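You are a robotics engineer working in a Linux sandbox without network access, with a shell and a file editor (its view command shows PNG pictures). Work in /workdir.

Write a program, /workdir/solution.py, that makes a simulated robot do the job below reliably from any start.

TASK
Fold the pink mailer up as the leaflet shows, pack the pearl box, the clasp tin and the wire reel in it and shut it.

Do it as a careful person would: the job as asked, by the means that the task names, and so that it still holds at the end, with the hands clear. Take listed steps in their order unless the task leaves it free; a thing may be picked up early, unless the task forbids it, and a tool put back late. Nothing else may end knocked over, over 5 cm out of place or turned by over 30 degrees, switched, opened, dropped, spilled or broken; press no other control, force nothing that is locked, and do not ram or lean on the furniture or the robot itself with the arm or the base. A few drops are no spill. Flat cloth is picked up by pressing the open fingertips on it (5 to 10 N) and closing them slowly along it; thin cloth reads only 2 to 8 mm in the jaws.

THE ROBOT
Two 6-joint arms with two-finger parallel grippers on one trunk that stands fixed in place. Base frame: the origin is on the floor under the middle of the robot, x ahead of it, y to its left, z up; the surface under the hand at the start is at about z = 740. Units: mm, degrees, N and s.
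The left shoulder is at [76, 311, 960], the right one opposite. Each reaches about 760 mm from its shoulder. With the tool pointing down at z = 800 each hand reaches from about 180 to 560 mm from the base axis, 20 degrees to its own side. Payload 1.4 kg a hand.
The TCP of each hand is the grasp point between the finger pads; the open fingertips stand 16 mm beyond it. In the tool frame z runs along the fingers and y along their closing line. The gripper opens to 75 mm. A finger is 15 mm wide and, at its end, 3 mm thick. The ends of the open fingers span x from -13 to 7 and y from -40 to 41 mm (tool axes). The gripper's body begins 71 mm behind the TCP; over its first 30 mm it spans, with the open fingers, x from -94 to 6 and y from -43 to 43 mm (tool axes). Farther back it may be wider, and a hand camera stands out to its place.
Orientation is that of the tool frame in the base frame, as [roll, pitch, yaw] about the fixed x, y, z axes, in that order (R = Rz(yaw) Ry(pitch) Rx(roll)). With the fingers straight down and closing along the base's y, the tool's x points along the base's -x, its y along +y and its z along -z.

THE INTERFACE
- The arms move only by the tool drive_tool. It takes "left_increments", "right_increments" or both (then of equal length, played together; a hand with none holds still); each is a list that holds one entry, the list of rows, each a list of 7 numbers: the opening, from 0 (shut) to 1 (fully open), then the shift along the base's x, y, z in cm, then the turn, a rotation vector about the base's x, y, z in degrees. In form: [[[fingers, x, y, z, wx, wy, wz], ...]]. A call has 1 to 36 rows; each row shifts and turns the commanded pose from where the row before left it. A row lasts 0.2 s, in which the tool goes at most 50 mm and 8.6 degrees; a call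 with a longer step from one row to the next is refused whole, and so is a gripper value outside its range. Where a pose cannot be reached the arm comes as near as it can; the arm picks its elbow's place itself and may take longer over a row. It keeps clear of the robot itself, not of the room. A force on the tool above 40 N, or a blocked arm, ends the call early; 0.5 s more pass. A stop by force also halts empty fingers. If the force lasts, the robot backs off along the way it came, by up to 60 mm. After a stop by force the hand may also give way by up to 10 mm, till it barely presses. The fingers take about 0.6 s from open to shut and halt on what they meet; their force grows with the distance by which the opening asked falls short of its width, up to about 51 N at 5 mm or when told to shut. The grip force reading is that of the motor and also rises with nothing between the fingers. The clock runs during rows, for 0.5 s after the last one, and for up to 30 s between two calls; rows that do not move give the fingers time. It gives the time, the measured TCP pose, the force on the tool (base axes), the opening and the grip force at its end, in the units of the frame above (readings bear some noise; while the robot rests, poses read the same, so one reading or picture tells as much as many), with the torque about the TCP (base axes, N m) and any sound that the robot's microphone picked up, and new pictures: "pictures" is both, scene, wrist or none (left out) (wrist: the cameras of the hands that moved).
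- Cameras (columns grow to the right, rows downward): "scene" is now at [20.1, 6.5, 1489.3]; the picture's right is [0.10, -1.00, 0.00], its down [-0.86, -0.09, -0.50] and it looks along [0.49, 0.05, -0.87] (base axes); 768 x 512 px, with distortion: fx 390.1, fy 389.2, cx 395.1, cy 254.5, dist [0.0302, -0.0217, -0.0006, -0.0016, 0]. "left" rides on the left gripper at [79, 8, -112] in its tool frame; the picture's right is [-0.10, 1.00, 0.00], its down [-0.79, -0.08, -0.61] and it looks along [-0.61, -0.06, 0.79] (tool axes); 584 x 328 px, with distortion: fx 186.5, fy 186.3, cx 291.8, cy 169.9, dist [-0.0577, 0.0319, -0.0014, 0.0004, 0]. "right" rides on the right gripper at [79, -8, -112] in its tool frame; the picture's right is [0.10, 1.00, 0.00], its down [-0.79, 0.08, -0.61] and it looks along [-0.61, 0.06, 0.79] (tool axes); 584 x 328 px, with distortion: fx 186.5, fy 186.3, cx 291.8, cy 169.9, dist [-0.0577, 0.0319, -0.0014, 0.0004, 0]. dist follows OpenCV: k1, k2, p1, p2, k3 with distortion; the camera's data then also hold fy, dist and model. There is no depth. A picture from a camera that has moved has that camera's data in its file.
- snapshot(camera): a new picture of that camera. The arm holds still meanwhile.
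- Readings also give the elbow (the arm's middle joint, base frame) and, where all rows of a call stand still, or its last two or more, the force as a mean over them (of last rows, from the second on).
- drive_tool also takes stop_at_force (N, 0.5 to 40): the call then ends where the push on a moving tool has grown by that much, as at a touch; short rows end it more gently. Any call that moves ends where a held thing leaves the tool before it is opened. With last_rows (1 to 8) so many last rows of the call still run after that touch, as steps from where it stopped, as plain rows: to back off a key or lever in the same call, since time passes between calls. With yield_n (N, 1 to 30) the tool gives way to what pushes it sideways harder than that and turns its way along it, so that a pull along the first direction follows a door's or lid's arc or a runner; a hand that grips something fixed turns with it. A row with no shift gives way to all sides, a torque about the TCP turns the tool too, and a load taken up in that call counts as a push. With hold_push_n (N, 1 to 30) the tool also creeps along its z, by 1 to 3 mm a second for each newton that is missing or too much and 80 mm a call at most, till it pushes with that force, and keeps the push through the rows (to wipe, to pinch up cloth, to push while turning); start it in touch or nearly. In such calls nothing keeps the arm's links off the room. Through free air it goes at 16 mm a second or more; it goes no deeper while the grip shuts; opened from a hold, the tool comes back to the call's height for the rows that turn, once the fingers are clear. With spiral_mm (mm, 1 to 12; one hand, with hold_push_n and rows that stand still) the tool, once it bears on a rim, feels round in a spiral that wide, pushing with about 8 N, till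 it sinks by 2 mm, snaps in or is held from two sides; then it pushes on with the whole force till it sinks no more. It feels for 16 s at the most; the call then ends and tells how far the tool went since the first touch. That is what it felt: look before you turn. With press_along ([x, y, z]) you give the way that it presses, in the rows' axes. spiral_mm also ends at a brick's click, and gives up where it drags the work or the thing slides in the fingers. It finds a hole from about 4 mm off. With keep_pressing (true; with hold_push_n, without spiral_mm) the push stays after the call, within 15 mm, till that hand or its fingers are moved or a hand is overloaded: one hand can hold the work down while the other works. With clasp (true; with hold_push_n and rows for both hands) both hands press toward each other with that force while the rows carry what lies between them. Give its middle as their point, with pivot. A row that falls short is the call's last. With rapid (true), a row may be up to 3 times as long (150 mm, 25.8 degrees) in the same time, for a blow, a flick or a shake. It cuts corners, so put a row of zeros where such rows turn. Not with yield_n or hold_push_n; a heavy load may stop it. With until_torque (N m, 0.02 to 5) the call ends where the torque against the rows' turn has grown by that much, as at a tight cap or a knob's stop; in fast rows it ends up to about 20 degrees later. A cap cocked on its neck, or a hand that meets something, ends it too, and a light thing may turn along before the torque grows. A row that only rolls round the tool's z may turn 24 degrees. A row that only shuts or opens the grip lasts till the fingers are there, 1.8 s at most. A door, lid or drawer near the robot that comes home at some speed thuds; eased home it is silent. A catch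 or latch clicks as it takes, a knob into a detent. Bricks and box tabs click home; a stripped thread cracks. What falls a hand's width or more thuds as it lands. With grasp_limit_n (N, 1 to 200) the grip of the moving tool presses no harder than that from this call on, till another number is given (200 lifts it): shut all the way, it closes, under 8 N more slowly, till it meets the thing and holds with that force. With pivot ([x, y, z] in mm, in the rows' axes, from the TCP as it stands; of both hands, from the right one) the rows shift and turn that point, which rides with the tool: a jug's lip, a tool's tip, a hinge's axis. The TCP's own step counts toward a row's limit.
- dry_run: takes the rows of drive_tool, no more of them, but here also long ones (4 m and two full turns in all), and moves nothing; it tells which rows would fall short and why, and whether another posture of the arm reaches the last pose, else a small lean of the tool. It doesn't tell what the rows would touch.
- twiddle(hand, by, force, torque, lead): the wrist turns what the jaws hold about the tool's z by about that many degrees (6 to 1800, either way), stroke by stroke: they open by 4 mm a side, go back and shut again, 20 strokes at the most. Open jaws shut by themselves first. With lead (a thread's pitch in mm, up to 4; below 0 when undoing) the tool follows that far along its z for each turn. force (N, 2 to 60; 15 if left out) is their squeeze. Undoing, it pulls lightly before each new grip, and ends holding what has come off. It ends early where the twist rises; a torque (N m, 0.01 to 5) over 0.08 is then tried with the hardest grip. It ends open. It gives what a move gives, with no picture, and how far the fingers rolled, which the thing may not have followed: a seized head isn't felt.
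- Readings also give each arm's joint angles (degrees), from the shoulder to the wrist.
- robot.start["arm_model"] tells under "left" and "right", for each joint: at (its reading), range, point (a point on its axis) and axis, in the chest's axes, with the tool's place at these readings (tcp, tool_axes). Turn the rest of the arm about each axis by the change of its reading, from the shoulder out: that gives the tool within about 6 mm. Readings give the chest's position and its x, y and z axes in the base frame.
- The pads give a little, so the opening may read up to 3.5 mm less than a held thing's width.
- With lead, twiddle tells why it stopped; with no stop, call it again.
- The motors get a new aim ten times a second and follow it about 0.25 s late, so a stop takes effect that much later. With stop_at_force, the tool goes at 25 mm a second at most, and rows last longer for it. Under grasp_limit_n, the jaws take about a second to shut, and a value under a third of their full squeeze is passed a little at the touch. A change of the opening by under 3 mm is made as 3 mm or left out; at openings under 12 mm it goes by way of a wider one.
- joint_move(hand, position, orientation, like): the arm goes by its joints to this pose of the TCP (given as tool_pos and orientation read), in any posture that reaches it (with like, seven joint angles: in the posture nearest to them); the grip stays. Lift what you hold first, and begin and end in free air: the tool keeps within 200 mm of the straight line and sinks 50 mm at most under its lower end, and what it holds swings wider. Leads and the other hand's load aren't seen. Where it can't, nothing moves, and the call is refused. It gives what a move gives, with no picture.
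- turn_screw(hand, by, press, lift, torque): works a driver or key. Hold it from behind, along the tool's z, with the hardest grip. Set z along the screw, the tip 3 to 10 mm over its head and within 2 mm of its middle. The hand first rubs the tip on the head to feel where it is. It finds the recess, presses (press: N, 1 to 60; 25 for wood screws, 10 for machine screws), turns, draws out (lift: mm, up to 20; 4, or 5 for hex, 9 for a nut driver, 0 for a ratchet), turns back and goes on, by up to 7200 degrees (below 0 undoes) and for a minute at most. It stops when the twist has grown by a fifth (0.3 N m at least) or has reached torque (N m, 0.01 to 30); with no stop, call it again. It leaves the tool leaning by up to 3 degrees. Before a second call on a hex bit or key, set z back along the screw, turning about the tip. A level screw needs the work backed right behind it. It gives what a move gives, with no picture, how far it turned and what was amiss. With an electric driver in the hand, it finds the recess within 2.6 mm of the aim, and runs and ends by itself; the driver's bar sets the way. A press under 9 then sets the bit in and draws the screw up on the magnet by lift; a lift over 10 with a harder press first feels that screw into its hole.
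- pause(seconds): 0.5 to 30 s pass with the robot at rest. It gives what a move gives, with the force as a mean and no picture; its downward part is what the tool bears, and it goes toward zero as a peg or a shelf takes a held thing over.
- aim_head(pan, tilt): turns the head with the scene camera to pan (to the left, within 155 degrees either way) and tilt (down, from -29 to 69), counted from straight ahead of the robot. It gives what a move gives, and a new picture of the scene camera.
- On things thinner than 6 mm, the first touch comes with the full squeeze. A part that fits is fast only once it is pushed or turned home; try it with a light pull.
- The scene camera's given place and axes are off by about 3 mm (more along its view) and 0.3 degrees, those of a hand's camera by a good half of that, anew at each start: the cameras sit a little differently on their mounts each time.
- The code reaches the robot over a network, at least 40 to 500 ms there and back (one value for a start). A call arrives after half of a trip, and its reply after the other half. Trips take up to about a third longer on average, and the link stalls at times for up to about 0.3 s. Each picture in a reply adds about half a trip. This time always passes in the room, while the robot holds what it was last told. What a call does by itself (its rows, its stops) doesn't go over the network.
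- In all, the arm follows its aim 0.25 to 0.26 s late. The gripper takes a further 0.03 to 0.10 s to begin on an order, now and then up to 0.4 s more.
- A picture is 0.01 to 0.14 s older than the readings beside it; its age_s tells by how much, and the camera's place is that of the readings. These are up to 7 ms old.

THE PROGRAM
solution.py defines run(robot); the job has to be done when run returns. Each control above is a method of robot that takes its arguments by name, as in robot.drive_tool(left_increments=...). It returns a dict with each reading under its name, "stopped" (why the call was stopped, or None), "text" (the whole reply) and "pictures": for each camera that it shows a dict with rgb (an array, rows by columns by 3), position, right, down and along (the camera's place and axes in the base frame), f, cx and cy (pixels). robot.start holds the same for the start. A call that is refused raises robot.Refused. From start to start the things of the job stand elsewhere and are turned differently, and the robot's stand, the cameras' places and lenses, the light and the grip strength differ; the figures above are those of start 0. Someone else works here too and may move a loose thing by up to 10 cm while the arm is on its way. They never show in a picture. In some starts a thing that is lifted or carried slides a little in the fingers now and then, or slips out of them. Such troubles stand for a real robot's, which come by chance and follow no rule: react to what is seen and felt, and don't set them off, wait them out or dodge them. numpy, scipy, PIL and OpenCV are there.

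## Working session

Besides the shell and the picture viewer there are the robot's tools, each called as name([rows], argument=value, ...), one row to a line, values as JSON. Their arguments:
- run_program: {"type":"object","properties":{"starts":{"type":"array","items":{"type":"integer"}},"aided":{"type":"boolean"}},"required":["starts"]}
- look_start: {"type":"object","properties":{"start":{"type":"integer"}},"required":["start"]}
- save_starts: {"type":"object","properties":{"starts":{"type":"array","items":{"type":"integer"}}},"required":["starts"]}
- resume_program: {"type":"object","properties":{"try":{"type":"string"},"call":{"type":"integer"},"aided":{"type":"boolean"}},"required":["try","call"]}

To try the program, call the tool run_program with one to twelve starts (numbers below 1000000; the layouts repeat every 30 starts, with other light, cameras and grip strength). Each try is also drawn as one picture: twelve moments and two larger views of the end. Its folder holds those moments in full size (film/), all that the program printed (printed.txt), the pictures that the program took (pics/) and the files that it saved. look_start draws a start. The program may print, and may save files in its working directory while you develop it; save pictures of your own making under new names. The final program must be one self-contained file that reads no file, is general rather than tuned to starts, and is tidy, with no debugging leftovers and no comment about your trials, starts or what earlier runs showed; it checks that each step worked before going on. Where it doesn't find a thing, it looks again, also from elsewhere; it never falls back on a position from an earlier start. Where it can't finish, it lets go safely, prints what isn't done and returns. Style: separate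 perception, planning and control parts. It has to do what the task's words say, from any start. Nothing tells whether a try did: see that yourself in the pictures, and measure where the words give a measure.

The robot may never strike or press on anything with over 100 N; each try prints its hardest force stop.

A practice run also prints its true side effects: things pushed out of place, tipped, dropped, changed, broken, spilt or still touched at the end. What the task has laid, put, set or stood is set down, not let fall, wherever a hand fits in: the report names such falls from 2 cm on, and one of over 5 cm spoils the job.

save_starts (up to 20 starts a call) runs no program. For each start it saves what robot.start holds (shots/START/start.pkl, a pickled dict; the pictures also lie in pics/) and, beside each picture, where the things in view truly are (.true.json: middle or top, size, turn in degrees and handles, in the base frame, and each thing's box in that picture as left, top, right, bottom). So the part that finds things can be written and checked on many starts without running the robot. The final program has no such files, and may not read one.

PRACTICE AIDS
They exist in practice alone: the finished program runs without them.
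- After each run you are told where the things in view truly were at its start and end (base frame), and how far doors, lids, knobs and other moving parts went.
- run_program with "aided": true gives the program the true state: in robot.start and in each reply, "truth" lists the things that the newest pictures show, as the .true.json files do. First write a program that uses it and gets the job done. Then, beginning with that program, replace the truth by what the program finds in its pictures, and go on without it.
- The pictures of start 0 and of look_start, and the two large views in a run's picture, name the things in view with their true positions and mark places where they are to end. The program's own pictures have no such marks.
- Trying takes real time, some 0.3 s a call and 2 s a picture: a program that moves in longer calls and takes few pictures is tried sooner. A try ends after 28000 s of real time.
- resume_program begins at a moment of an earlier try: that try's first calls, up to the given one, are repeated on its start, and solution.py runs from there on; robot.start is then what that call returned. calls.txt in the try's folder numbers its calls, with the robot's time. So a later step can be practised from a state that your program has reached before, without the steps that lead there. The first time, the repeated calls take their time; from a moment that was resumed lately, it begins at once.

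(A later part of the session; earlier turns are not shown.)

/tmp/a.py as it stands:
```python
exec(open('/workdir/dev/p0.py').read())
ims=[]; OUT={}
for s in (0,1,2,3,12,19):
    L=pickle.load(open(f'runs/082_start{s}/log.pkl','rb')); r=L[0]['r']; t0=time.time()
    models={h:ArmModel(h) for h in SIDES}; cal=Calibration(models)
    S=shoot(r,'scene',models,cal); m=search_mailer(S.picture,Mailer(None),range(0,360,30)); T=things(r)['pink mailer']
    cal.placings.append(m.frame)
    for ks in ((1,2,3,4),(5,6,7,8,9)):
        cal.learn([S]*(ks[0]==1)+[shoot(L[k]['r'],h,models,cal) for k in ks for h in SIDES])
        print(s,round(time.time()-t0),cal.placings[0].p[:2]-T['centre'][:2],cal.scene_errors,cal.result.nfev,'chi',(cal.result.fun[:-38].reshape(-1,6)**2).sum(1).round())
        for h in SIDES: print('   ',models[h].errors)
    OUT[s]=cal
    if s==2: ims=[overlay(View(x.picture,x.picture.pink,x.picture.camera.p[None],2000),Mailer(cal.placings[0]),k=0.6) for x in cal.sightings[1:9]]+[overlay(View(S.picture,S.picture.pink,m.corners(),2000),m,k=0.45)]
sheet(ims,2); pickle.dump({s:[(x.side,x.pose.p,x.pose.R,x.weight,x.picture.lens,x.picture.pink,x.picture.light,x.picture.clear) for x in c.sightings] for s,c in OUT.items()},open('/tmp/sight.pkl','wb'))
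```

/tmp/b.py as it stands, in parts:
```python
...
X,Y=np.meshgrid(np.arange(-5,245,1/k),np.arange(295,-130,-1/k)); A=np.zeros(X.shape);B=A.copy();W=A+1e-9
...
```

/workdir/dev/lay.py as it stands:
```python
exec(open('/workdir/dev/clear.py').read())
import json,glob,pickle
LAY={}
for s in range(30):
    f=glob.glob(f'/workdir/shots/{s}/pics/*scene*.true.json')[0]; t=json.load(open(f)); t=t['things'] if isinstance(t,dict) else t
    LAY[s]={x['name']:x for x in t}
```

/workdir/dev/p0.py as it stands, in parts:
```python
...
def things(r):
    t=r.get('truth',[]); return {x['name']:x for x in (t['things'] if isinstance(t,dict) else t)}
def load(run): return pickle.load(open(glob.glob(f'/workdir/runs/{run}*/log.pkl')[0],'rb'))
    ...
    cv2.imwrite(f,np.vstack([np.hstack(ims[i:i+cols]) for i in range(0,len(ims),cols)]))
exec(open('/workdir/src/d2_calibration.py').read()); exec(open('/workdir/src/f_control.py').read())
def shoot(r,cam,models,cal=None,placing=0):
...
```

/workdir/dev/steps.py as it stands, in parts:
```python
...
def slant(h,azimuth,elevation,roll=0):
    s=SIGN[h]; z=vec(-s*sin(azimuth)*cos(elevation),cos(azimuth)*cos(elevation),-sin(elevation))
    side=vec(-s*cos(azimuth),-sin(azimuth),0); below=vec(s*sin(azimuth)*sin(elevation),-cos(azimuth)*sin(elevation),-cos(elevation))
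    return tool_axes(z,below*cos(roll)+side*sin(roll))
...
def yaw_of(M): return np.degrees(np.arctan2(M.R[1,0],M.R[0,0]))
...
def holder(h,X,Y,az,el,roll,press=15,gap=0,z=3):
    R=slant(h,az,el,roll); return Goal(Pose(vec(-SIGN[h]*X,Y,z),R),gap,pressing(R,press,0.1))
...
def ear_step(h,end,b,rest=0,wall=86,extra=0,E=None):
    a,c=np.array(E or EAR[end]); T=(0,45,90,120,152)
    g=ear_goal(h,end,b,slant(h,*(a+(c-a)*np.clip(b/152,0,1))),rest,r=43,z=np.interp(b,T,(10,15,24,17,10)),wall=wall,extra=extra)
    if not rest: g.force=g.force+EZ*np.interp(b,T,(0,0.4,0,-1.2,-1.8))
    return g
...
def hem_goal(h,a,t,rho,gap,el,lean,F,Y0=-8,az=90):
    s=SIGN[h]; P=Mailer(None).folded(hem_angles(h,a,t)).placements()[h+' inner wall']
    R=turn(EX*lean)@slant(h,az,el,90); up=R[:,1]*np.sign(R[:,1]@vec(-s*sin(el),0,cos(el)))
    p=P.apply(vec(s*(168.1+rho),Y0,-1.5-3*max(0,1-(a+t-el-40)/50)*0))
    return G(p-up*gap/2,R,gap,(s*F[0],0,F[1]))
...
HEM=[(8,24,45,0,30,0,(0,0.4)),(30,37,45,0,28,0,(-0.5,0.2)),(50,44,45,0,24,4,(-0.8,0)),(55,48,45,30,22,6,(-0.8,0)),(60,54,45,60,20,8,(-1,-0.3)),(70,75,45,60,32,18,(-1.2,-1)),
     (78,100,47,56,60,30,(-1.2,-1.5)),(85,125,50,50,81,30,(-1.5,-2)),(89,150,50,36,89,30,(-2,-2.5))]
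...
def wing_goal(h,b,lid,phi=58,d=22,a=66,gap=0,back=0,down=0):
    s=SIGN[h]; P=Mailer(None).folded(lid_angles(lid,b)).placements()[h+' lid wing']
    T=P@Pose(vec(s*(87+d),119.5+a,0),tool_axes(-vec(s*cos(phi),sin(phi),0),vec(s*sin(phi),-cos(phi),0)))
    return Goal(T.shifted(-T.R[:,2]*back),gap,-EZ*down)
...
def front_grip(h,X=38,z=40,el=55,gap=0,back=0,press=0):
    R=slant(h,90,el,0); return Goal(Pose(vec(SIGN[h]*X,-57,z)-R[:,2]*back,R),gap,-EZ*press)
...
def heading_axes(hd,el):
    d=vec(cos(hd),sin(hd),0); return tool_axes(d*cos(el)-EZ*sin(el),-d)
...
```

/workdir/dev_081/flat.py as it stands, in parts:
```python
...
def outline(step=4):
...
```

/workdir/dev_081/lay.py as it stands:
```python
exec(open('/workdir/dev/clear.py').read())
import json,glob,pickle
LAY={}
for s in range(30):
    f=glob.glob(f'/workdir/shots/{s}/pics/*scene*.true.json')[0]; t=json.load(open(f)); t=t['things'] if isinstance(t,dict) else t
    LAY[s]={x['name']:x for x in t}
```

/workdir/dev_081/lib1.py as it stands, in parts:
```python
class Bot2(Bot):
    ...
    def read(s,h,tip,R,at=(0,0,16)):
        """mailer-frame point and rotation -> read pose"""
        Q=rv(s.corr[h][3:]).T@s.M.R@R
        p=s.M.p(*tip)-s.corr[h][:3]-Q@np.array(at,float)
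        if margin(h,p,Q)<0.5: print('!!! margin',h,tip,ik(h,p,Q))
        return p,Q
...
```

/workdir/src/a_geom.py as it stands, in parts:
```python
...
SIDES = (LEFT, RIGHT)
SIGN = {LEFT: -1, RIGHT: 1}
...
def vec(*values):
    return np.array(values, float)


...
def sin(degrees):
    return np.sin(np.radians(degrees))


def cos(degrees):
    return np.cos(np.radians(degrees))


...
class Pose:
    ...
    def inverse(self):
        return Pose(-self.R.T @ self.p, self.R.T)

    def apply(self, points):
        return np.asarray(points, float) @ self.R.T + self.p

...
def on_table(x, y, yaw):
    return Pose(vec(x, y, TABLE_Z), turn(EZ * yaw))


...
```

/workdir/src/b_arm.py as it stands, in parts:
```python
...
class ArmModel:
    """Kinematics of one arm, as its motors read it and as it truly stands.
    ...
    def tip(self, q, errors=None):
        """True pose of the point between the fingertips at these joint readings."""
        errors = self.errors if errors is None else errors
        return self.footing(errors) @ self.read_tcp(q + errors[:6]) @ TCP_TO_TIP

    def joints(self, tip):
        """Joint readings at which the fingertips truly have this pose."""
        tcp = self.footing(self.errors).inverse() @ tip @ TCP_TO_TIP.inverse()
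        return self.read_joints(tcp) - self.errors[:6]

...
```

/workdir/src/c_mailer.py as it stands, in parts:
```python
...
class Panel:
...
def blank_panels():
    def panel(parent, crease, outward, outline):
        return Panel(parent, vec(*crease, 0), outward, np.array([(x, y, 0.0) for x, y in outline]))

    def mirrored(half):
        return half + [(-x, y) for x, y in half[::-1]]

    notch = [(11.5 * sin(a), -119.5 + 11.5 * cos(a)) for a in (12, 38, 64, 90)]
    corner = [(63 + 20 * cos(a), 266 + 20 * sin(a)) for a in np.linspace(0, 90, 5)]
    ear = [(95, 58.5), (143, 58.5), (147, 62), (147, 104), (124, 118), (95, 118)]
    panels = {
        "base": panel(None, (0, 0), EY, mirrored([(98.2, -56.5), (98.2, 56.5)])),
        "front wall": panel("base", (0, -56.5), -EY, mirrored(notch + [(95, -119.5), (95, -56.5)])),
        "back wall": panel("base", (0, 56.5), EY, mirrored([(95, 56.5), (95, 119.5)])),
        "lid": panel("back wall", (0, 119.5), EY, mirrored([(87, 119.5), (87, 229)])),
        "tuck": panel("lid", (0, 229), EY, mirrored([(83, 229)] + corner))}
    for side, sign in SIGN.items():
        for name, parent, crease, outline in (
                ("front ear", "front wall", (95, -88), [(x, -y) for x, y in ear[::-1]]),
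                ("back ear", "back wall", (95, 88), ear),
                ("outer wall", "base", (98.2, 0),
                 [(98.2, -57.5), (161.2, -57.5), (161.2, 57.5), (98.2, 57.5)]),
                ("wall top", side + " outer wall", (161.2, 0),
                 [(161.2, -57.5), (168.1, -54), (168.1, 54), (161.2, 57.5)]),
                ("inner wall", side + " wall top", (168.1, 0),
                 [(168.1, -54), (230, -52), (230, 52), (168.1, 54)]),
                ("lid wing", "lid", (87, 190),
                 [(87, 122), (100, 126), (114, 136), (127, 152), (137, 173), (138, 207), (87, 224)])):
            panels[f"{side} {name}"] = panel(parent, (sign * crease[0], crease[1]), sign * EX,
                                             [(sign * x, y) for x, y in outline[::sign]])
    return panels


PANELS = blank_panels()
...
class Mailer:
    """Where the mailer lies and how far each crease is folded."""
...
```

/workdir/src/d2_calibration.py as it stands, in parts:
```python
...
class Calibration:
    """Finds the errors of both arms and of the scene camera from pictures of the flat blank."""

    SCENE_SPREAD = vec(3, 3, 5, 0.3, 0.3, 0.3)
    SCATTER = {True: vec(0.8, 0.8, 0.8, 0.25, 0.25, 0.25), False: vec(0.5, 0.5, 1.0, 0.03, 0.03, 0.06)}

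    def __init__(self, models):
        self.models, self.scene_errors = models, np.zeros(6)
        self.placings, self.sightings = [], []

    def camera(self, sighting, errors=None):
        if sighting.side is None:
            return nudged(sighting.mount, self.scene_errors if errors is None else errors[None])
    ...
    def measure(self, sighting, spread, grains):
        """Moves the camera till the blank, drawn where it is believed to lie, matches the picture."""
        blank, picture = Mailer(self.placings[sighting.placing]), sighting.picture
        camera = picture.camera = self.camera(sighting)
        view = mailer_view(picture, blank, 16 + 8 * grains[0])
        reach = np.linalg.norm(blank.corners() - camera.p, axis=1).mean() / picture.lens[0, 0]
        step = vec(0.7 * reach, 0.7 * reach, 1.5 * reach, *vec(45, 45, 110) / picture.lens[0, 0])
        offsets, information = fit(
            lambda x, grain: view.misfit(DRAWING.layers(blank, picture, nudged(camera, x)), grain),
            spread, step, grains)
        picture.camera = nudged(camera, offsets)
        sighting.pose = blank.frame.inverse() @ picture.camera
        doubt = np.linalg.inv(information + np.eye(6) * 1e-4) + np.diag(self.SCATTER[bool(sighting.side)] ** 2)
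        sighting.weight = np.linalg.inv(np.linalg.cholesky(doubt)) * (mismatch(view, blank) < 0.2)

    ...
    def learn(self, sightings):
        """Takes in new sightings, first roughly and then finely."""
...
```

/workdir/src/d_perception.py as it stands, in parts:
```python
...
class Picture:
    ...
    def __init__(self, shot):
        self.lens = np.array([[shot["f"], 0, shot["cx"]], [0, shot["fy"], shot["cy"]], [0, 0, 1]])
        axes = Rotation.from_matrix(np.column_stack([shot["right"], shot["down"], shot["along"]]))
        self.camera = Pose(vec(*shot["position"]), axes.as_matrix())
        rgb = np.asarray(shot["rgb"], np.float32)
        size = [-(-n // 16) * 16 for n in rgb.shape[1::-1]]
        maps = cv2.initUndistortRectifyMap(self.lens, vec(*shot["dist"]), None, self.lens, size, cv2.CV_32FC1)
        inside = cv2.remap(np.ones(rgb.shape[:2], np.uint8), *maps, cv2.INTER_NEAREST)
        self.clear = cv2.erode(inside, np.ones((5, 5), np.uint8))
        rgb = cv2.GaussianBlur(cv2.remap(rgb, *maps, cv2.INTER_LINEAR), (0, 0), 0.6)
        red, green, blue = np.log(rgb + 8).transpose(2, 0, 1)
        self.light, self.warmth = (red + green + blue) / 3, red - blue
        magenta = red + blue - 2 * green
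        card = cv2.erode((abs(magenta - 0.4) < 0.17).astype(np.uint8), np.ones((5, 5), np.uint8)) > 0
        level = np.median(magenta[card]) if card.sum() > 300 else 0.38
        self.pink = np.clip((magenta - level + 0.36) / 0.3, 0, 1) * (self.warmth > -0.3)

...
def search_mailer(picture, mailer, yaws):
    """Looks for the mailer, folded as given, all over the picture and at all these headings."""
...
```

View /workdir/pics/t.png

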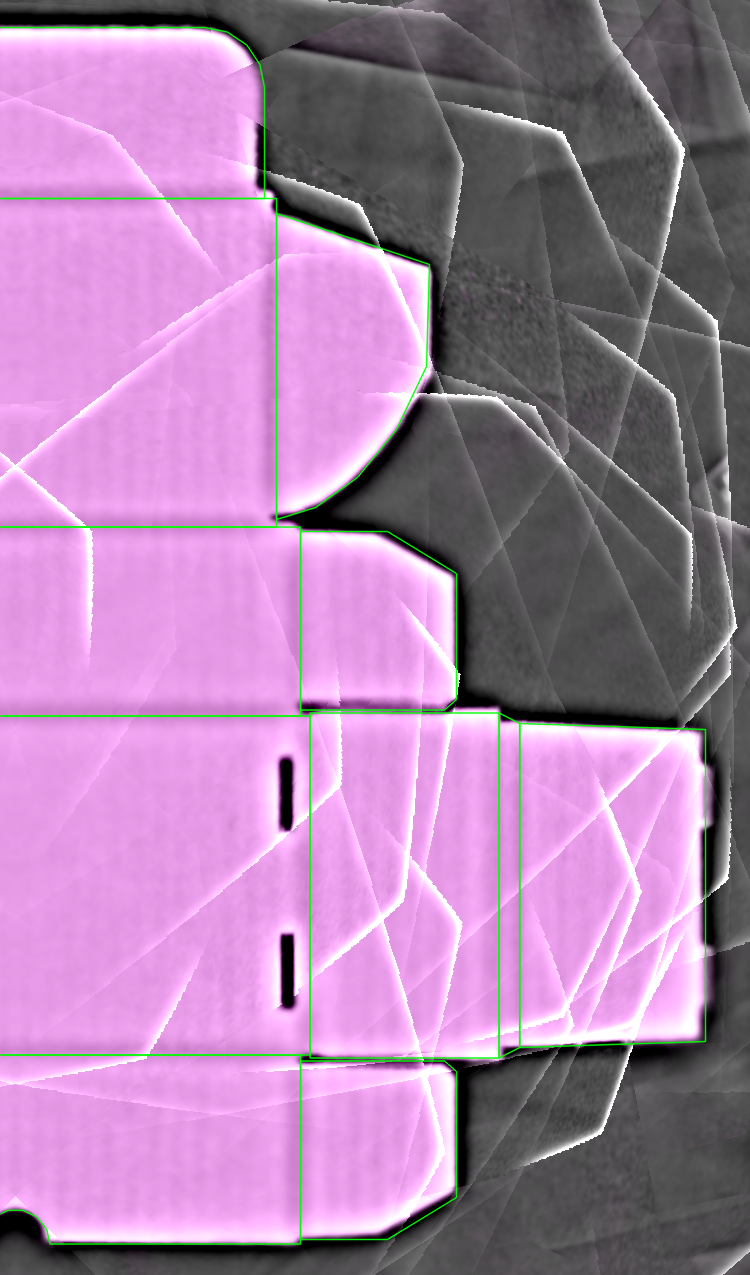

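```bash
cd /workdir; python3 - <<'EOF'
p='/workdir/src/c_mailer.py'; s=open(p).read()
s=s.replace("corner = [(63 + 20 * cos(a), 266 + 20 * sin(a)) for a in np.linspace(0, 90, 5)]","corner = [(60 + 22 * cos(a), 264 + 22 * sin(a)) for a in np.linspace(0, 90, 5)]")
s=s.replace("ear = [(95, 58.5), (143, 58.5), (147, 62), (147, 104), (124, 118), (95, 118)]","ear = [(95, 59.5), (146.8, 59.5), (146.8, 102), (121, 117), (95, 117.8)]")
s=s.replace("mirrored([(83, 229)] + corner)","mirrored([(81, 229)] + corner)")
s=s.replace("[(98.2, -57.5), (161.2, -57.5), (161.2, 57.5), (98.2, 57.5)]","[(98.2, -58.2), (161.2, -58.2), (161.2, 58.2), (98.2, 58.2)]")
s=s.replace("[(161.2, -57.5), (168.1, -54), (168.1, 54), (161.2, 57.5)]","[(161.2, -55.5), (168.1, -54.6), (168.1, 54.6), (161.2, 55.5)]")
s=s.replace("[(168.1, -54), (230, -52), (230, 52), (168.1, 54)]","[(168.1, -54.6), (229.7, -52), (229.7, 52), (168.1, 54.6)]")
s=s.replace("[(87, 122), (100, 126), (114, 136), (127, 152), (137, 173), (138, 207), (87, 224)]","[(87, 122), (97, 124.5), (107, 130.3), (118, 140), (129, 154), (138.5, 170),\n                  (138.5, 206), (87, 224)]")
open(p,'w').write(s)
p='/workdir/src/d2_calibration.py'; s=open(p).read()
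s=s.replace("doubt = np.linalg.inv(information + np.eye(6) * 1e-4) + np.diag(self.SCATTER[bool(sighting.side)] ** 2)",
 "doubt = np.linalg.inv(information * (0.5 if sighting.side else 0.2) + np.eye(6) * 1e-4)\n        doubt += np.diag(self.SCATTER ** 2) * bool(sighting.side)")
s=s.replace("SCATTER = {True: vec(0.8, 0.8, 0.8, 0.25, 0.25, 0.25), False: vec(0.5, 0.5, 1.0, 0.03, 0.03, 0.06)}","SCATTER = vec(0.9, 0.9, 0.9, 0.3, 0.3, 0.3)    # of a hand camera about its arm's model")
open(p,'w').write(s)
EOF
python3 /tmp/a.py | grep chi; python3 /tmp/b.py 2>&1 | grep -v Warn
```

```text
0 7 [-6.   1.8] [-0.5  1.9  5.2 -0.4  0.  -0.4] 7 chi [ 0.  9.  6.  0.  4. 12.  8.  2.  2.]
0 13 [-6.1  1.9] [-0.3  2.   5.1 -0.4 -0.  -0.4] 4 chi [ 1. 12.  7.  1.  7.  7.  7.  3.  4.  5.  2.  2. 19.  4.  5.  2.  9.  8.  2.]
1 6 [-1.4  3. ] [-0.5  4.2  6.   0.  -0.  -0.4] 5 chi [ 2.  5.  3.  2.  1.  3.  5. 10.  1.]
1 12 [-1.9  2.5] [-0.   4.5  5.7 -0.  -0.  -0.5] 4 chi [ 2.  6.  4.  5.  1.  4.  6. 14.  2.  1.  3.  3.  5.  6.  4. 10.  2.  1.  2.]
2 7 [ 5.5 -0.7] [-0.6  2.6 11.   0.5 -0.1 -0. ] 5 chi [ 4.  4.  6. 26.  3. 12.  6.  1. 21.]
2 16 [6.  0.6] [-1.9  2.1 11.2  0.6 -0.1  0.1] 6 chi [ 5. 10.  7. 27. 15.  4. 10.  5.  7.  9.  3.  9. 14.  6.  4. 13. 11.  9.  8.]
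3 6 [-0.3 -0.6] [-1.2  2.5  3.9 -0.   0.1 -0.1] 5 chi [1. 2. 3. 1. 4. 4. 8. 4. 2.]
3 13 [-0.9 -0.7] [-1.3  2.8  3.5 -0.1  0.2 -0.1] 4 chi [ 1.  4.  1.  2. 12.  4.  3.  7.  6.  1.  5.  3.  4. 10.  5.  1.  2. 14.  3.]
12 6 [-0.3 -0.1] [ 1.5 -1.9 13.  -0.1 -0.   0.1] 5 chi [ 1.  3.  0.  0.  1.  4. 13.  1.  1.]
12 13 [-0.4  0.5] [ 1.4 -1.9 12.9 -0.1 -0.1  0. ] 4 chi [ 1.  5.  2.  1.  2.  3. 11.  3.  1.  3.  8.  2.  4.  5.  8.  4.  4.  4.  3.]
19 7 [-9.4  1.2] [ 0.7 -0.5  0.1 -0.6 -0.3 -0.1] 5 chi [3. 2. 2. 1. 1. 4. 7. 4. 2.]
19 14 [-8.5  2.8] [ 0.1 -1.   0.7 -0.6 -0.3 -0.2] 4 chi [ 4.  3.  6.  2.  2.  3.  5.  7.  2.  2.  6.  3.  7. 10. 10. 10.  4. 16.  8.]
[(-5.0, 286.0), (-5.0, -110.3), (-1.0, -108.7), (3.3, -109.3), (8.0, -113.3), (10.7, -118.3), (15.3, -119.3), (87.0, -119.7), (93.3, -119.3), (99.3, -117.3), (121.0, -116.0), (139.0, -106.3), (146.0, -101.3), (146.7, -95.7), (146.7, -64.0), (144.7, -60.7), (145.3, -59.0), (161.0, -58.3), (164.0, -54.3), (183.3, -54.0), (188.0, -53.0), (195.3, -53.3), (203.7, -51.7), (206.0, -52.0), (206.0, -53.0), (225.7, -52.0), (227.3, -50.7), (228.7, -42.7), (230.7, -38.3), (231.0, -22.7), (229.0, -18.3), (228.3, -14.3), (228.7, 18.7), (231.0, 22.3), (230.7, 39.0), (228.3, 42.3), (228.0, 49.3), (227.0, 51.3), (225.7, 52.0), (162.3, 55.3), (161.3, 57.7), (159.3, 59.0), (147.3, 59.7), (146.0, 58.3), (144.0, 59.0), (146.7, 64.0), (146.3, 95.7), (145.3, 102.3), (141.3, 105.3), (121.3, 116.3), (113.7, 117.7), (98.3, 118.3), (93.7, 122.0), (94.7, 123.3), (105.7, 129.0), (116.3, 138.0), (129.7, 154.3), (137.7, 167.3), (139.0, 171.3), (139.0, 201.0), (138.3, 204.7), (133.0, 207.7), (94.3, 220.7), (87.0, 224.7), (86.7, 230.0), (80.7, 233.7), (80.3, 250.7), (80.7, 253.7), (81.3, 253.7), (81.3, 263.7), (80.0, 271.0), (75.7, 278.3), (68.0, 284.0),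 (58.7, 286.0)]
```

run_program(starts=[8,27,15], aided=true)

```text
start 8: the program ran to its end; ended at 59 s after 12 calls; force stops 0; side effects: none; picture: runs/083_start8/film.png
truly, at the start (base frame, mm): pink mailer middle [394.0, -21.0, 741.0], turned -88.0 degrees; pearl box middle [666.0, 266.0, 748.0], turned 91.0 degrees; pink mailer inside top [398.0, -21.0, 743.0], turned -88.0 degrees; clasp tin middle [423.0, 296.0, 748.0], turned 148.0 degrees; wire reel middle [491.0, -398.0, 748.0], turned 29.0 degrees; pink mailer right wall top middle [400.0, -186.0, 741.0], turned to 0.0 degrees (shut 90.0, open 0.0); pink mailer right outer wall middle [399.0, -151.0, 741.0], turned to -0.0 degrees (shut 90.0, open 0.0); pink mailer right front ear middle [312.0, -144.0, 741.0], turned to -0.0 degrees (shut 90.0, open 0.0); pink mailer right inner wall middle [402.0, -220.0, 741.0], turned to 0.0 degrees (shut 90.0, open 0.0); pink mailer left front ear middle [303.0, 95.0, 741.0], turned to -0.0 degrees (shut 90.0, open 0.0); pink mailer left outer wall middle [389.0, 109.0, 741.0], turned to -0.0 degrees (shut 90.0, open 0.0); pink mailer left wall top middle [387.0, 144.0, 741.0], turned to 0.0 degrees (shut 90.0, open 0.0); pink mailer right back ear middle [485.0, -138.0, 741.0], turned to 0.0 degrees (shut 90.0, open 0.0); pink mailer left inner wall middle [386.0, 178.0, 741.0], turned to 0.0 degrees (shut 90.0, open 0.0); pink mailer front wall middle [306.0, -25.0, 741.0], turned to 0.0 degrees (shut 90.0, open 0.0); pink mailer left back ear middle [476.0, 102.0, 741.0], turned to 0.0 degrees (shut 90.0, open 0.0)
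truly, at the end (base frame, mm): pink mailer middle [394.0, -21.0, 741.0], turned -88.0 degrees; pearl box middle [666.0, 266.0, 748.0], turned 91.0 degrees; pink mailer inside top [398.0, -21.0, 743.0], turned -88.0 degrees; clasp tin middle [423.0, 296.0, 748.0], turned 148.0 degrees; wire reel middle [491.0, -398.0, 748.0], turned 29.0 degrees; pink mailer right inner wall middle [402.0, -220.0, 741.0], turned to 0.0 degrees (shut 90.0, open 0.0); pink mailer right wall top middle [400.0, -186.0, 741.0], turned to 0.0 degrees (shut 90.0, open 0.0); pink mailer left inner wall middle [386.0, 178.0, 741.0], turned to 0.0 degrees (shut 90.0, open 0.0); pink mailer right front ear middle [312.0, -144.0, 741.0], turned to -0.0 degrees (shut 90.0, open 0.0); pink mailer right outer wall middle [399.0, -151.0, 741.0], turned to -0.0 degrees (shut 90.0, open 0.0); pink mailer left wall top middle [387.0, 144.0, 741.0], turned to 0.0 degrees (shut 90.0, open 0.0)
truly, parts that move: pink mailer right wall top turns from 90 (shut) to 0 (open) degrees: 0 at the start, 0 to 0 on the way, 0 at the end; pink mailer right outer wall turns from 90 (shut) to 0 (open) degrees: -0 at the start, -0 to -0 on the way, -0 at the end; pink mailer right front ear turns from 90 (shut) to 0 (open) degrees: -0 at the start, -0 to -0 on the way, -0 at the end; pink mailer right inner wall turns from 90 (shut) to 0 (open) degrees: 0 at the start, 0 to 0 on the way, 0 at the end; pink mailer left front ear turns from 90 (shut) to 0 (open) degrees: -0 at the start, -0 to -0 on the way, -0 at the end; pink mailer left outer wall turns from 90 (shut) to 0 (open) degrees: -0 at the start, -0 to -0 on the way, -0 at the end; pink mailer left wall top turns from 90 (shut) to 0 (open) degrees: 0 at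 the start, 0 to 0 on the way, 0 at the end; pink mailer right back ear turns from 90 (shut) to 0 (open) degrees: 0 at the start, 0 to 0 on the way, 0 at the end
wall 3080.479861021042 3105.811998605728

start 27: the program ran to its end; ended at 62 s after 14 calls; force stops 0; side effects: none; picture: runs/083_start27/film.png
truly, at the start (base frame, mm): pink mailer middle [449.0, -20.0, 741.0], turned -85.0 degrees; pearl box middle [375.0, 267.0, 748.0], turned 97.0 degrees; pink mailer inside top [453.0, -19.0, 743.0], turned -85.0 degrees; clasp tin middle [408.0, 431.0, 748.0], turned -54.0 degrees; wire reel middle [524.0, -398.0, 748.0], turned -23.0 degrees; pink mailer front wall middle [362.0, -27.0, 741.0], turned to 0.0 degrees (shut 90.0, open 0.0); pink mailer right front ear middle [373.0, -146.0, 741.0], turned to -0.0 degrees (shut 90.0, open 0.0); pink mailer right outer wall middle [460.0, -149.0, 741.0], turned to -0.0 degrees (shut 90.0, open 0.0); pink mailer right wall top middle [463.0, -184.0, 741.0], turned to 0.0 degrees (shut 90.0, open 0.0); pink mailer left front ear middle [353.0, 93.0, 741.0], turned to -0.0 degrees (shut 90.0, open 0.0); pink mailer right inner wall middle [466.0, -218.0, 741.0], turned to 0.0 degrees (shut 90.0, open 0.0); pink mailer right back ear middle [546.0, -132.0, 741.0], turned to 0.0 degrees (shut 90.0, open 0.0); pink mailer back wall middle [537.0, -12.0, 741.0], turned to -0.0 degrees (shut 90.0, open 0.0); pink mailer left outer wall middle [438.0, 110.0, 741.0], turned to -0.0 degrees (shut 90.0, open 0.0); pink mailer left inner wall middle [433.0, 179.0, 741.0], turned to 0.0 degrees (shut 90.0, open 0.0); pink mailer left wall top middle [436.0, 145.0, 741.0], turned to 0.0 degrees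 (shut 90.0, open 0.0)
truly, at the end (base frame, mm): pink mailer middle [449.0, -20.0, 741.0], turned -85.0 degrees; pearl box middle [375.0, 267.0, 748.0], turned 97.0 degrees; pink mailer inside top [453.0, -19.0, 743.0], turned -85.0 degrees; clasp tin middle [408.0, 431.0, 748.0], turned -54.0 degrees; wire reel middle [524.0, -398.0, 748.0], turned -23.0 degrees; pink mailer right inner wall middle [466.0, -218.0, 741.0], turned to 0.0 degrees (shut 90.0, open 0.0); pink mailer left inner wall middle [433.0, 179.0, 741.0], turned to 0.0 degrees (shut 90.0, open 0.0); pink mailer right front ear middle [373.0, -146.0, 741.0], turned to -0.0 degrees (shut 90.0, open 0.0); pink mailer right wall top middle [463.0, -184.0, 741.0], turned to 0.0 degrees (shut 90.0, open 0.0); pink mailer left wall top middle [436.0, 145.0, 741.0], turned to 0.0 degrees (shut 90.0, open 0.0)
truly, parts that move: pink mailer front wall turns from 90 (shut) to 0 (open) degrees: 0 at the start, 0 to 0 on the way, 0 at the end; pink mailer right front ear turns from 90 (shut) to 0 (open) degrees: -0 at the start, -0 to -0 on the way, -0 at the end; pink mailer right outer wall turns from 90 (shut) to 0 (open) degrees: -0 at the start, -0 to -0 on the way, -0 at the end; pink mailer right wall top turns from 90 (shut) to 0 (open) degrees: 0 at the start, 0 to 0 on the way, 0 at the end; pink mailer left front ear turns from 90 (shut) to 0 (open) degrees: -0 at the start, -0 to -0 on the way, -0 at the end; pink mailer right inner wall turns from 90 (shut) to 0 (open) degrees: 0 at the start, 0 to 0 on the way, 0 at the end; pink mailer right back ear turns from 90 (shut) to 0 (open) degrees: 0 at the start, 0 to 0 on the way, 0 at the end; pink mailer back wall turns from 90 (shut) to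 0 (open) degrees: -0 at the start, -0 to -0 on the way, -0 at the end
wall 3080.0108251571655 3107.4200711250305

start 15: the program ran to its end; ended at 66 s after 12 calls; force stops 0; side effects: none; picture: runs/083_start15/film.png
truly, at the start (base frame, mm): pink mailer middle [456.0, -76.0, 741.0], turned -89.0 degrees; pearl box middle [487.0, 252.0, 748.0], turned -167.0 degrees; pink mailer inside top [460.0, -76.0, 743.0], turned -89.0 degrees; clasp tin middle [580.0, 187.0, 748.0], turned 98.0 degrees; wire reel middle [545.0, -350.0, 748.0], turned 32.0 degrees; pink mailer front wall middle [368.0, -77.0, 741.0], turned to 0.0 degrees (shut 90.0, open 0.0); pink mailer right front ear middle [371.0, -197.0, 741.0], turned to -0.0 degrees (shut 90.0, open 0.0); pink mailer right outer wall middle [458.0, -206.0, 741.0], turned to -0.0 degrees (shut 90.0, open 0.0); pink mailer left front ear middle [368.0, 43.0, 741.0], turned to -0.0 degrees (shut 90.0, open 0.0); pink mailer right wall top middle [458.0, -241.0, 741.0], turned to 0.0 degrees (shut 90.0, open 0.0); pink mailer right inner wall middle [459.0, -275.0, 741.0], turned to 0.0 degrees (shut 90.0, open 0.0); pink mailer left outer wall middle [454.0, 54.0, 741.0], turned to -0.0 degrees (shut 90.0, open 0.0); pink mailer back wall middle [544.0, -75.0, 741.0], turned to -0.0 degrees (shut 90.0, open 0.0); pink mailer right back ear middle [544.0, -195.0, 741.0], turned to 0.0 degrees (shut 90.0, open 0.0); pink mailer left wall top middle [454.0, 89.0, 741.0], turned to 0.0 degrees (shut 90.0, open 0.0); pink mailer left inner wall middle [453.0, 123.0, 741.0], turned to 0.0 degrees (shut 90.0, open 0.0)
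truly, at the end (base frame, mm): pink mailer middle [456.0, -76.0, 741.0], turned -89.0 degrees; pearl box middle [487.0, 252.0, 748.0], turned -167.0 degrees; pink mailer inside top [460.0, -76.0, 743.0], turned -89.0 degrees; clasp tin middle [580.0, 187.0, 748.0], turned 98.0 degrees; wire reel middle [545.0, -350.0, 748.0], turned 32.0 degrees; pink mailer right inner wall middle [459.0, -275.0, 741.0], turned to 0.0 degrees (shut 90.0, open 0.0); pink mailer right front ear middle [371.0, -197.0, 741.0], turned to -0.0 degrees (shut 90.0, open 0.0); pink mailer right wall top middle [458.0, -241.0, 741.0], turned to 0.0 degrees (shut 90.0, open 0.0); pink mailer right outer wall middle [458.0, -206.0, 741.0], turned to -0.0 degrees (shut 90.0, open 0.0)
truly, parts that move: pink mailer front wall turns from 90 (shut) to 0 (open) degrees: 0 at the start, 0 to 0 on the way, 0 at the end; pink mailer right front ear turns from 90 (shut) to 0 (open) degrees: -0 at the start, -0 to -0 on the way, -0 at the end; pink mailer right outer wall turns from 90 (shut) to 0 (open) degrees: -0 at the start, -0 to -0 on the way, -0 at the end; pink mailer left front ear turns from 90 (shut) to 0 (open) degrees: -0 at the start, -0 to -0 on the way, -0 at the end; pink mailer right wall top turns from 90 (shut) to 0 (open) degrees: 0 at the start, 0 to 0 on the way, 0 at the end; pink mailer right inner wall turns from 90 (shut) to 0 (open) degrees: 0 at the start, 0 to 0 on the way, 0 at the end; pink mailer left outer wall turns from 90 (shut) to 0 (open) degrees: -0 at the start, -0 to -0 on the way, -0 at the end; pink mailer back wall turns from 90 (shut) to 0 (open) degrees: -0 at the start, -0 to -0 on the way, -0 at the end
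wall 3081.443119287491 3107.981371164322
```

```bash
cd /workdir; cat > /tmp/a2.py <<'EOF'
exec(open('/workdir/dev/p0.py').read()); exec(open('/workdir/dev/steps.py').read())
TR=eval(open('dev/calib.txt').read()); ST=on_table(410,0,-90)
def work(h):
    s=SIGN[h]; return [Pose(vec(s*200,0,0),slant(h,0,68)),holder(h,-58,-9,14,62,12).pose,hem_goal(h,*HEM[0]).pose,hem_goal(h,*HEM[-1]).pose,ear_step(h,'back',100).pose,ear_step(h,'front',100).pose,wing_goal(h,90,30,45,40,74).pose,front_grip(h).pose,Pose(vec(s*450,50,3),ST.R.T@heading_axes(-s*20,70)),Pose(vec(s*270,250,3),ST.R.T@heading_axes(0,50))]
for s in (8,27,15):
    L=pickle.load(open(f'runs/083_start{s}/log.pkl','rb')); r=L[0]['r']; t0=time.time()
    models={h:ArmModel(h) for h in SIDES}; cal=Calibration(models)
    S=shoot(r,'scene',models,cal); m=search_mailer(S.picture,Mailer(None),range(0,360,30)); T=things(r)['pink mailer']
    cal.placings.append(m.frame)
    # true blank: refit with true arm errors
    tm={h:ArmModel(h) for h in SIDES}
    for h in SIDES: tm[h].errors=np.array(TR[s][h])
    for ks in ((1,2,3,4),(5,6,7,8,9)):
        cal.learn([S]*(ks[0]==1)+[shoot(L[k]['r'],h,models,cal) for k in ks for h in SIDES])
        TF=on_table(*T['centre'][:2],T['yaw']); off=cal.placings[0]@TF.inverse()
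        print(s,round(time.time()-t0),cal.placings[0].p[:2]-T['centre'][:2],round(yaw_of(off),2),cal.scene_errors,'chi',(cal.result.fun[:-38].reshape(-1,6)**2).sum(1).round())
        for h in SIDES:
            E=np.array([tm[h].tip(models[h].joints(off@ST@P)).p-(ST@P).p for P in work(h)])
            print('   ',h[0],'mean',E[:8].mean(0),'sd',E[:8].std(0),'max',np.abs(E[:8]).max(0),'far',E[8],E[9])
EOF
python3 /tmp/a2.py
```

```text
8 7 [-4.2  2.8] 0.48 [ 1.1  4.4  7.1 -0.1 -0.   0.2] chi [2. 1. 1. 1. 2. 4. 6. 1. 1.]
    l mean [-1.1  2.4  0.3] sd [0.2 0.2 0.2] max [1.4 2.9 0.6] far [-1.   1.8 -0.3] [-0.8  2.  -1.2]
    r mean [ 1.4 -2.6 -0. ] sd [1.2 0.3 0.9] max [3.9 3.3 2. ] far [ 6.4 -2.   3.5] [4.3 0.4 2.9]
8 13 [-5.2  2.5] 0.47 [ 1.2  4.9  6.6 -0.1  0.   0.2] chi [3. 2. 2. 2. 5. 4. 2. 1. 2. 2. 3. 4. 3. 3. 4. 2. 5. 3. 2.]
    l mean [-0.9  2.1  0.4] sd [0.3 0.2 0.4] max [1.4 2.4 1. ] far [-1.9  2.8 -0.4] [-1.4  3.  -1.9]
    r mean [-0.1 -2.   0.7] sd [0.9 0.5 0.3] max [1.7 3.1 1.3] far [ 4.  -2.8  2.5] [ 1.8 -0.   0.8]
27 7 [-5.3  4.3] -0.02 [ 0.3  4.8  2.2 -0.1 -0.2  0.1] chi [3. 2. 1. 1. 3. 5. 7. 1. 1.]
    l mean [-1.7  2.5 -0.5] sd [0.5 0.6 0.4] max [2.4 3.4 1.1] far [-0.2  0.4 -1.3] [-0.6  0.8 -1.8]
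    r mean [ 0.4 -1.4 -1.7] sd [0.3 0.2 0.5] max [1.  1.7 2.3] far [-0.  -1.1 -1.7] [-0.1 -1.9 -2.4]
27 14 [-6.5  4.2] -0.01 [ 0.3  5.4  1.5 -0.2 -0.2  0.1] chi [3. 1. 2. 3. 7. 4. 3. 2. 3. 3. 1. 3. 2. 5. 4. 5. 1. 2. 3.]
    l mean [-2.2  2.8  0.6] sd [0.3 0.2 0.4] max [2.7 3.2 1.1] far [-1.8  2.2 -0.8] [-2.   2.4 -2.1]
    r mean [-1.1 -0.9 -1. ] sd [0.2 0.4 0.2] max [1.5 1.5 1.3] far [-1.3 -1.5 -1.8] [-2.  -1.5 -3.2]
15 7 [-0.2  1.4] -0.14 [-0.8  3.1 13.4 -0.2  0.  -0. ] chi [1. 1. 1. 2. 2. 7. 5. 1. 1.]
    l mean [-2.   3.  -2.4] sd [0.4 0.4 0.7] max [2.7 3.9 3.5] far [-2.3  2.2 -4.8] [-2.1  3.1 -5.8]
    r mean [-0.4 -0.6 -0.1] sd [0.2 0.2 0.4] max [0.6 0.9 0.7] far [-0.4  0.2 -3.2] [-0.9  0.  -1.8]
15 15 [-0.9  1.7] -0.09 [-0.9  3.6 13.  -0.2 -0.  -0.1] chi [ 1.  1.  3.  5.  3.  6.  3.  2.  2.  2.  2.  4.  2.  7. 16.  1.  2.  4.  1.]
    l mean [-2.   3.1 -1.3] sd [0.4 0.5 0.6] max [2.7 4.1 2.5] far [-3.4  4.4 -3.6] [-3.3  4.8 -5. ]
    r mean [-1.5 -0.9  0.2] sd [0.2 0.3 0.3] max [1.7 1.3 0.8] far [-1.1  0.4 -2.4] [-1.8  0.2 -1.5]
```

```bash
cd /workdir; cat > /tmp/a3.py <<'EOF'
exec(open('/workdir/dev/lay.py').read())
np.set_printoptions(precision=2,suppress=True)
import collections
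A=collections.defaultdict(list); S={}
for s,L in LAY.items():
    if 'pink mailer' not in L: continue
    M=on_table(*L['pink mailer']['centre'][:2],L['pink mailer']['yaw'])
    for n,x in L.items():
        if 'pink' in n and 'centre' in x: A[n].append(M.inverse().apply(vec(*x['centre'])))
        S[n]={k:v for k,v in x.items() if k in('size',)}
for n in sorted(A): print(n,len(A[n]),np.mean(A[n],0),S[n])
print(LAY[8]['pink mailer right inner wall'],LAY[8]['pearl box'],LAY[8]['clasp tin'],LAY[8]['wire reel'],set(S)-set(A))
EOF
python3 /tmp/a3.py
```

```text
pink mailer 30 [0. 0. 1.] {'size': [196.0, 113.0, 3.0]}
pink mailer back wall 27 [-0.03 88.27  1.  ] {}
pink mailer front wall 26 [  0.08 -87.69   1.  ] {}
pink mailer left back ear 14 [-119.81   87.07    1.  ] {}
pink mailer left front ear 27 [-119.96  -86.62    1.  ] {}
pink mailer left inner wall 25 [-199.17    0.07    1.  ] {}
pink mailer left lid wing 8 [-110.12  175.02    1.  ] {}
pink mailer left outer wall 27 [-130.05    0.01    1.  ] {}
pink mailer left wall top 25 [-164.89    0.18    1.  ] {}
pink mailer lid 12 [ -0.04 174.57   1.  ] {}
pink mailer right back ear 23 [119.86  86.78   1.  ] {}
pink mailer right front ear 25 [119.87 -86.51   1.  ] {}
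pink mailer right inner wall 21 [199.07   0.1    1.  ] {}
pink mailer right lid wing 12 [110.11 174.95   1.  ] {}
pink mailer right outer wall 26 [129.93   0.2    1.  ] {}
pink mailer right wall top 23 [164.93   0.19   1.  ] {}
pink mailer tuck flap 9 [  0.07 257.25   1.  ] {}
{'name': 'pink mailer right inner wall', 'centre': [402.0, -220.0, 741.0], 'handles': [[403.0, -243.0, 741.0]], 'moves': 'turns', 'axis': [-1.0, -0.04, 0.0], 'pivot': [401.0, -189.0, 741.0], 'now': 0.0, 'shut_open': [90.0, 0.0], 'box': [465, 303, 499, 344]} {'name': 'pearl box', 'centre': [666.0, 266.0, 748.0], 'size': [70.0, 46.0, 16.0], 'yaw': 91.0, 'tilt': 0, 'foot_top_z': [740.0, 756.0]} {'name': 'clasp tin', 'centre': [423.0, 296.0, 748.0], 'size': [44.0, 43.0, 16.0], 'yaw': 148.0, 'tilt': 0, 'foot_top_z': [740.0, 756.0], 'box': [259, 307, 280, 327]} {'name': 'wire reel', 'centre': [491.0, -398.0, 748.0], 'size': [48.0, 48.0, 16.0], 'yaw': 29.0, 'tilt': 0, 'foot_top_z': [740.0, 756.0], 'box': [534, 279, 556, 298]} {'pink mailer inside', 'wire reel', 'clasp tin', 'pearl box'}
```

```bash
cd /workdir; cat > /tmp/a4.py <<'EOF'
exec(open('/workdir/dev/p0.py').read())
np.set_printoptions(precision=2,suppress=True)
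for n,p in PANELS.items():
    m=cv2.moments(p.outline[:,:2].astype(np.float32))
    if 'left' not in n: print(n,round(m['m10']/m['m00'],2),round(m['m01']/m['m00'],2))
# crease positions in the mosaic
src=open('/tmp/b.py').read().split('\n',1)[1].split('A/=W')[0]; exec(src); A/=W;B/=W
def prof(a,ax,lo,hi,c0,c1):
    t=(X[0] if ax==0 else Y[:,0]); o=(Y[:,0] if ax==0 else X[0]); v=a[(o>lo)&(o<hi)].mean(0) if ax==0 else a[:,(o>lo)&(o<hi)].mean(1); k=(t>c0)&(t<c1); return t[k],v[k]
for tag,ax,lo,hi,c in (('98',0,-15,15,98),('161',0,-40,40,160),('168',0,-40,40,169),('87',0,140,210,87),('95',0,65,110,95),('56',1,10,80,56.5),('-56',1,10,80,-56.5),('119',1,10,80,119.5),('229',1,10,70,229)):
    t,v=prof(B,ax,lo,hi,c-4,c+4); w=np.clip(v.max()-v-0.3*np.ptp(v),0,1); print(tag,round((t*w).sum()/w.sum(),2),round(np.ptp(v),3))
t,v=prof(A,0,22,38,84,97); print('slot x',(t*(1-v)).sum()/(1-v).sum(),(1-v).sum()/3)
for c in (30,-30): t,v=prof(A,1,89.5,91.5,c-17,c+17); print('slot y',(t*(1-v)).sum()/(1-v).sum(),(1-v).sum()/3)
EOF
python3 /tmp/a4.py 2>&1 | grep -v -i warn; python3 - <<'EOF'
exec(open('/workdir/dev/lay.py').read())
np.set_printoptions(precision=2,suppress=True)
import collections
A=collections.defaultdict(list)
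for s,L in LAY.items():
    M=on_table(*L['pink mailer']['centre'][:2],L['pink mailer']['yaw'])
    for n,x in L.items():
        if 'pivot' in x: A[n.replace('left ','').replace('right ','')].append(abs(M.inverse().apply(vec(*x['pivot']))))
for n in sorted(A): print(n,np.mean(A[n],0))
EOF
```

```text
base 0.0 0.0
front wall 0.0 -87.54
back wall 0.0 88.0
lid 0.0 174.25
tuck 0.0 256.98
right front ear 119.64 -86.71
right back ear 119.64 86.71
right outer wall 129.7 0.0
right wall top 164.64 0.0
right inner wall 198.65 0.0
right lid wing 109.06 175.78
98 96.82 0.037
161 159.62 0.028
168 167.15 0.057
87 85.24 0.071
95 93.39 0.05
56 57.07 0.055
-56 -55.19 0.069
119 119.76 0.046
229 229.32 0.053
slot x 90.21554305257044 2.211853623668816
slot y 29.405063151730296 10.477145043307344
slot y -28.799486544692087 7.4525061524255385
pink mailer back ear [94.73 88.97  1.  ]
pink mailer back wall [ 0.46 56.64  1.  ]
pink mailer front ear [94.89 88.74  1.  ]
pink mailer front wall [ 0.38 56.42  1.  ]
pink mailer inner wall [168.14   0.82   1.  ]
pink mailer lid [  0.81 119.48   1.  ]
pink mailer lid wing [ 86.88 172.92   1.  ]
pink mailer outer wall [98.28  0.55  1.  ]
pink mailer tuck flap [  1.4  228.99   1.  ]
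pink mailer wall top [161.27   0.76   1.  ]
```

```bash
cd /workdir; sed -i 's|(magenta - level + 0.36) / 0.3, 0, 1)|(magenta - level + 0.26) / 0.2, 0, 1)|' src/d_perception.py; python3 /tmp/a.py | grep chi | awk 'NR%2==0' & python3 /tmp/a2.py; wait; python3 /tmp/b.py 2>&1 | grep -v Warn
```

```text
8 9 [-2.7  2.2] 0.45 [0.9 3.8 3.5 0.  0.  0.1] chi [2. 2. 1. 1. 2. 4. 5. 1. 1.]
    l mean [-1.1  1.8  0.2] sd [0.4 0.4 0.4] max [1.6 2.4 1. ] far [-0.1  0.5  1.7] [0.1 0.7 0.3]
    r mean [ 1.3 -2.3 -0.7] sd [1.3 0.4 1.1] max [4.1 3.1 2.2] far [ 6.7 -0.7  3.6] [4.6 1.5 2.9]
8 21 [-3.9  1.9] 0.45 [1.1 4.4 2.9 0.  0.  0.1] chi [2. 3. 2. 3. 5. 2. 2. 1. 2. 2. 2. 5. 4. 2. 4. 2. 5. 1. 2.]
    l mean [-0.9  1.5  0.4] sd [0.3 0.1 0.2] max [1.2 1.7 0.6] far [-1.6  1.8  1. ] [-1.   2.2 -0.8]
    r mean [ 0.1 -1.7  0.3] sd [0.9 0.3 0.5] max [2.  2.3 1.4] far [ 4.4 -1.7  2.9] [2.4 0.8 1.4]
27 9 [-4.2  3.9] -0.01 [ 0.3  3.4 -2.5 -0.1 -0.2  0. ] chi [1. 1. 0. 1. 2. 5. 4. 1. 0.]
    l mean [-1.3  1.9 -0.7] sd [0.7 0.8 0.8] max [2.2 2.9 1.5] far [ 0.1 -0.9  0.8] [ 0.1  0.1 -0.4]
    r mean [ 0.5 -0.9 -1.8] sd [0.4 0.3 0.7] max [1.2 1.3 2.7] far [ 0.   0.  -0.5] [ 0.3 -1.1 -1.7]
27 19 [-5.7  3.8] -0.0 [ 0.3  4.2 -3.4 -0.1 -0.2  0. ] chi [1. 2. 2. 3. 7. 3. 2. 1. 1. 1. 2. 2. 2. 3. 3. 2. 3. 1. 1.]
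    l mean [-1.8  1.9  0.4] sd [0.4 0.3 0.3] max [2.2 2.2 0.8] far [-1.8  1.1  0.7] [-1.6  1.8 -1.1]
    r mean [-1.  -0.6 -0.6] sd [0.3 0.4 0.2] max [1.4 1.1 1. ] far [-2.  -1.3 -0.8] [-2.  -1.7 -2.8]
15 10 [2.6 0.9] -0.16 [-1.   2.6 10.4 -0.   0.  -0. ] chi [1. 3. 2. 2. 1. 4. 8. 1. 0.]
    l mean [-1.6  2.  -2.2] sd [0.6 0.9 0.5] max [2.5 3.3 3. ] far [-1.2 -0.6 -2.2] [-0.6  0.9 -3.5]
    r mean [ 0.  -0.8 -0.3] sd [0.3 0.7 0.4] max [0.7 1.7 0.9] far [-0.4  1.4 -1.6] [-0.1  0.1 -1. ]
15 23 [1.4 1.3] -0.09 [-1.   3.3  9.6 -0.1 -0.  -0.1] chi [1. 5. 2. 5. 4. 3. 5. 2. 2. 1. 2. 4. 1. 2. 9. 1. 2. 2. 1.]
    l mean [-1.7  2.1 -1.1] sd [0.5 0.2 0.4] max [2.4 2.4 1.7] far [-3.5  2.5 -2.3] [-2.9  3.6 -3.9]
    r mean [-0.6 -0.5 -0.1] sd [0.3 0.4 0.4] max [1.  0.9 0.7] far [-0.6  0.9 -1. ] [-0.6  0.3 -0.8]
0 22 [-2.5  1.2] [-1.   2.1  2.4 -0.2  0.  -0.4] 4 chi [ 1. 10.  6.  1.  4.  3.  8.  4.  5.  3.  1.  2.  9.  6.  6.  5.  8.  2.  4.]
1 24 [-0.4  2.2] [-0.3  4.6  2.2  0.2 -0.  -0.5] 4 chi [2. 5. 2. 3. 1. 1. 5. 6. 4. 2. 2. 2. 6. 5. 5. 9. 2. 1. 3.]
2 22 [8.7 0.1] [-1.   1.8  7.5  0.7 -0.1  0.2] 5 chi [ 4.  3.  8. 16. 11.  3.  5.  6.  6.  4.  3.  3. 17.  6.  4.  8.  8.  4.  4.]
3 13 [-0.9 -0.7] [-1.6  1.2 -1.4 -0.1  0.2 -0.1] 4 chi [ 1.  3.  3.  3.  8.  2.  3. 10.  7.  1.  3.  4.  2.  5.  3.  4.  3.  8.  1.]
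12 15 [ 2.1 -1.3] [ 0.1 -1.6  8.9  0.1  0.1 -0.1] 4 chi [0. 4. 5. 1. 3. 2. 3. 2. 2. 2. 6. 2. 1. 5. 3. 5. 4. 1. 2.]
19 17 [-5.6  2.6] [ 0.1 -1.6 -2.7 -0.5 -0.3 -0.2] 4 chi [ 3.  4.  4.  1.  1.  4.  5.  5.  1.  1.  6.  7.  4.  7.  7. 10.  5. 11.  5.]
[(-5.0, 286.0), (-5.0, -110.3), (-0.7, -108.7), (4.0, -109.7), (8.3, -113.3), (11.3, -118.7), (14.7, -119.3), (93.0, -119.7), (97.3, -117.7), (120.7, -116.3), (139.7, -106.3), (144.7, -103.0), (146.3, -100.7), (146.7, -65.0), (144.3, -60.3), (145.0, -59.0), (160.3, -58.3), (162.3, -57.3), (164.0, -54.3), (183.3, -54.0), (188.7, -52.7), (196.0, -53.3), (203.7, -51.7), (207.0, -52.0), (207.0, -52.7), (226.0, -51.7), (228.0, -50.0), (228.7, -43.7), (231.0, -38.7), (231.3, -23.3), (229.0, -17.3), (228.7, -13.7), (229.0, 18.7), (231.3, 22.3), (231.3, 38.0), (228.7, 43.0), (228.3, 50.0), (227.7, 51.3), (226.0, 52.0), (163.0, 55.0), (160.3, 58.7), (146.7, 59.3), (146.3, 58.0), (143.7, 58.7), (146.7, 64.0), (146.3, 99.7), (145.7, 102.0), (142.7, 104.7), (121.3, 116.3), (116.7, 117.3), (99.7, 118.0), (97.3, 118.7), (93.0, 122.3), (106.7, 130.0), (112.3, 134.3), (120.3, 142.3), (130.0, 154.7), (139.0, 170.0), (139.3, 198.3), (138.7, 204.3), (137.7, 205.7), (93.7, 221.0), (87.3, 224.3), (86.7, 230.3), (81.7, 232.7), (80.3, 234.7), (81.3, 264.3), (80.0, 271.7), (76.3, 278.0), (69.0, 283.7), (60.7, 286.0), (54.3, 286.3), (49.7, 285.7), (46.0, 286.3), (35.0, 285.7)]
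```

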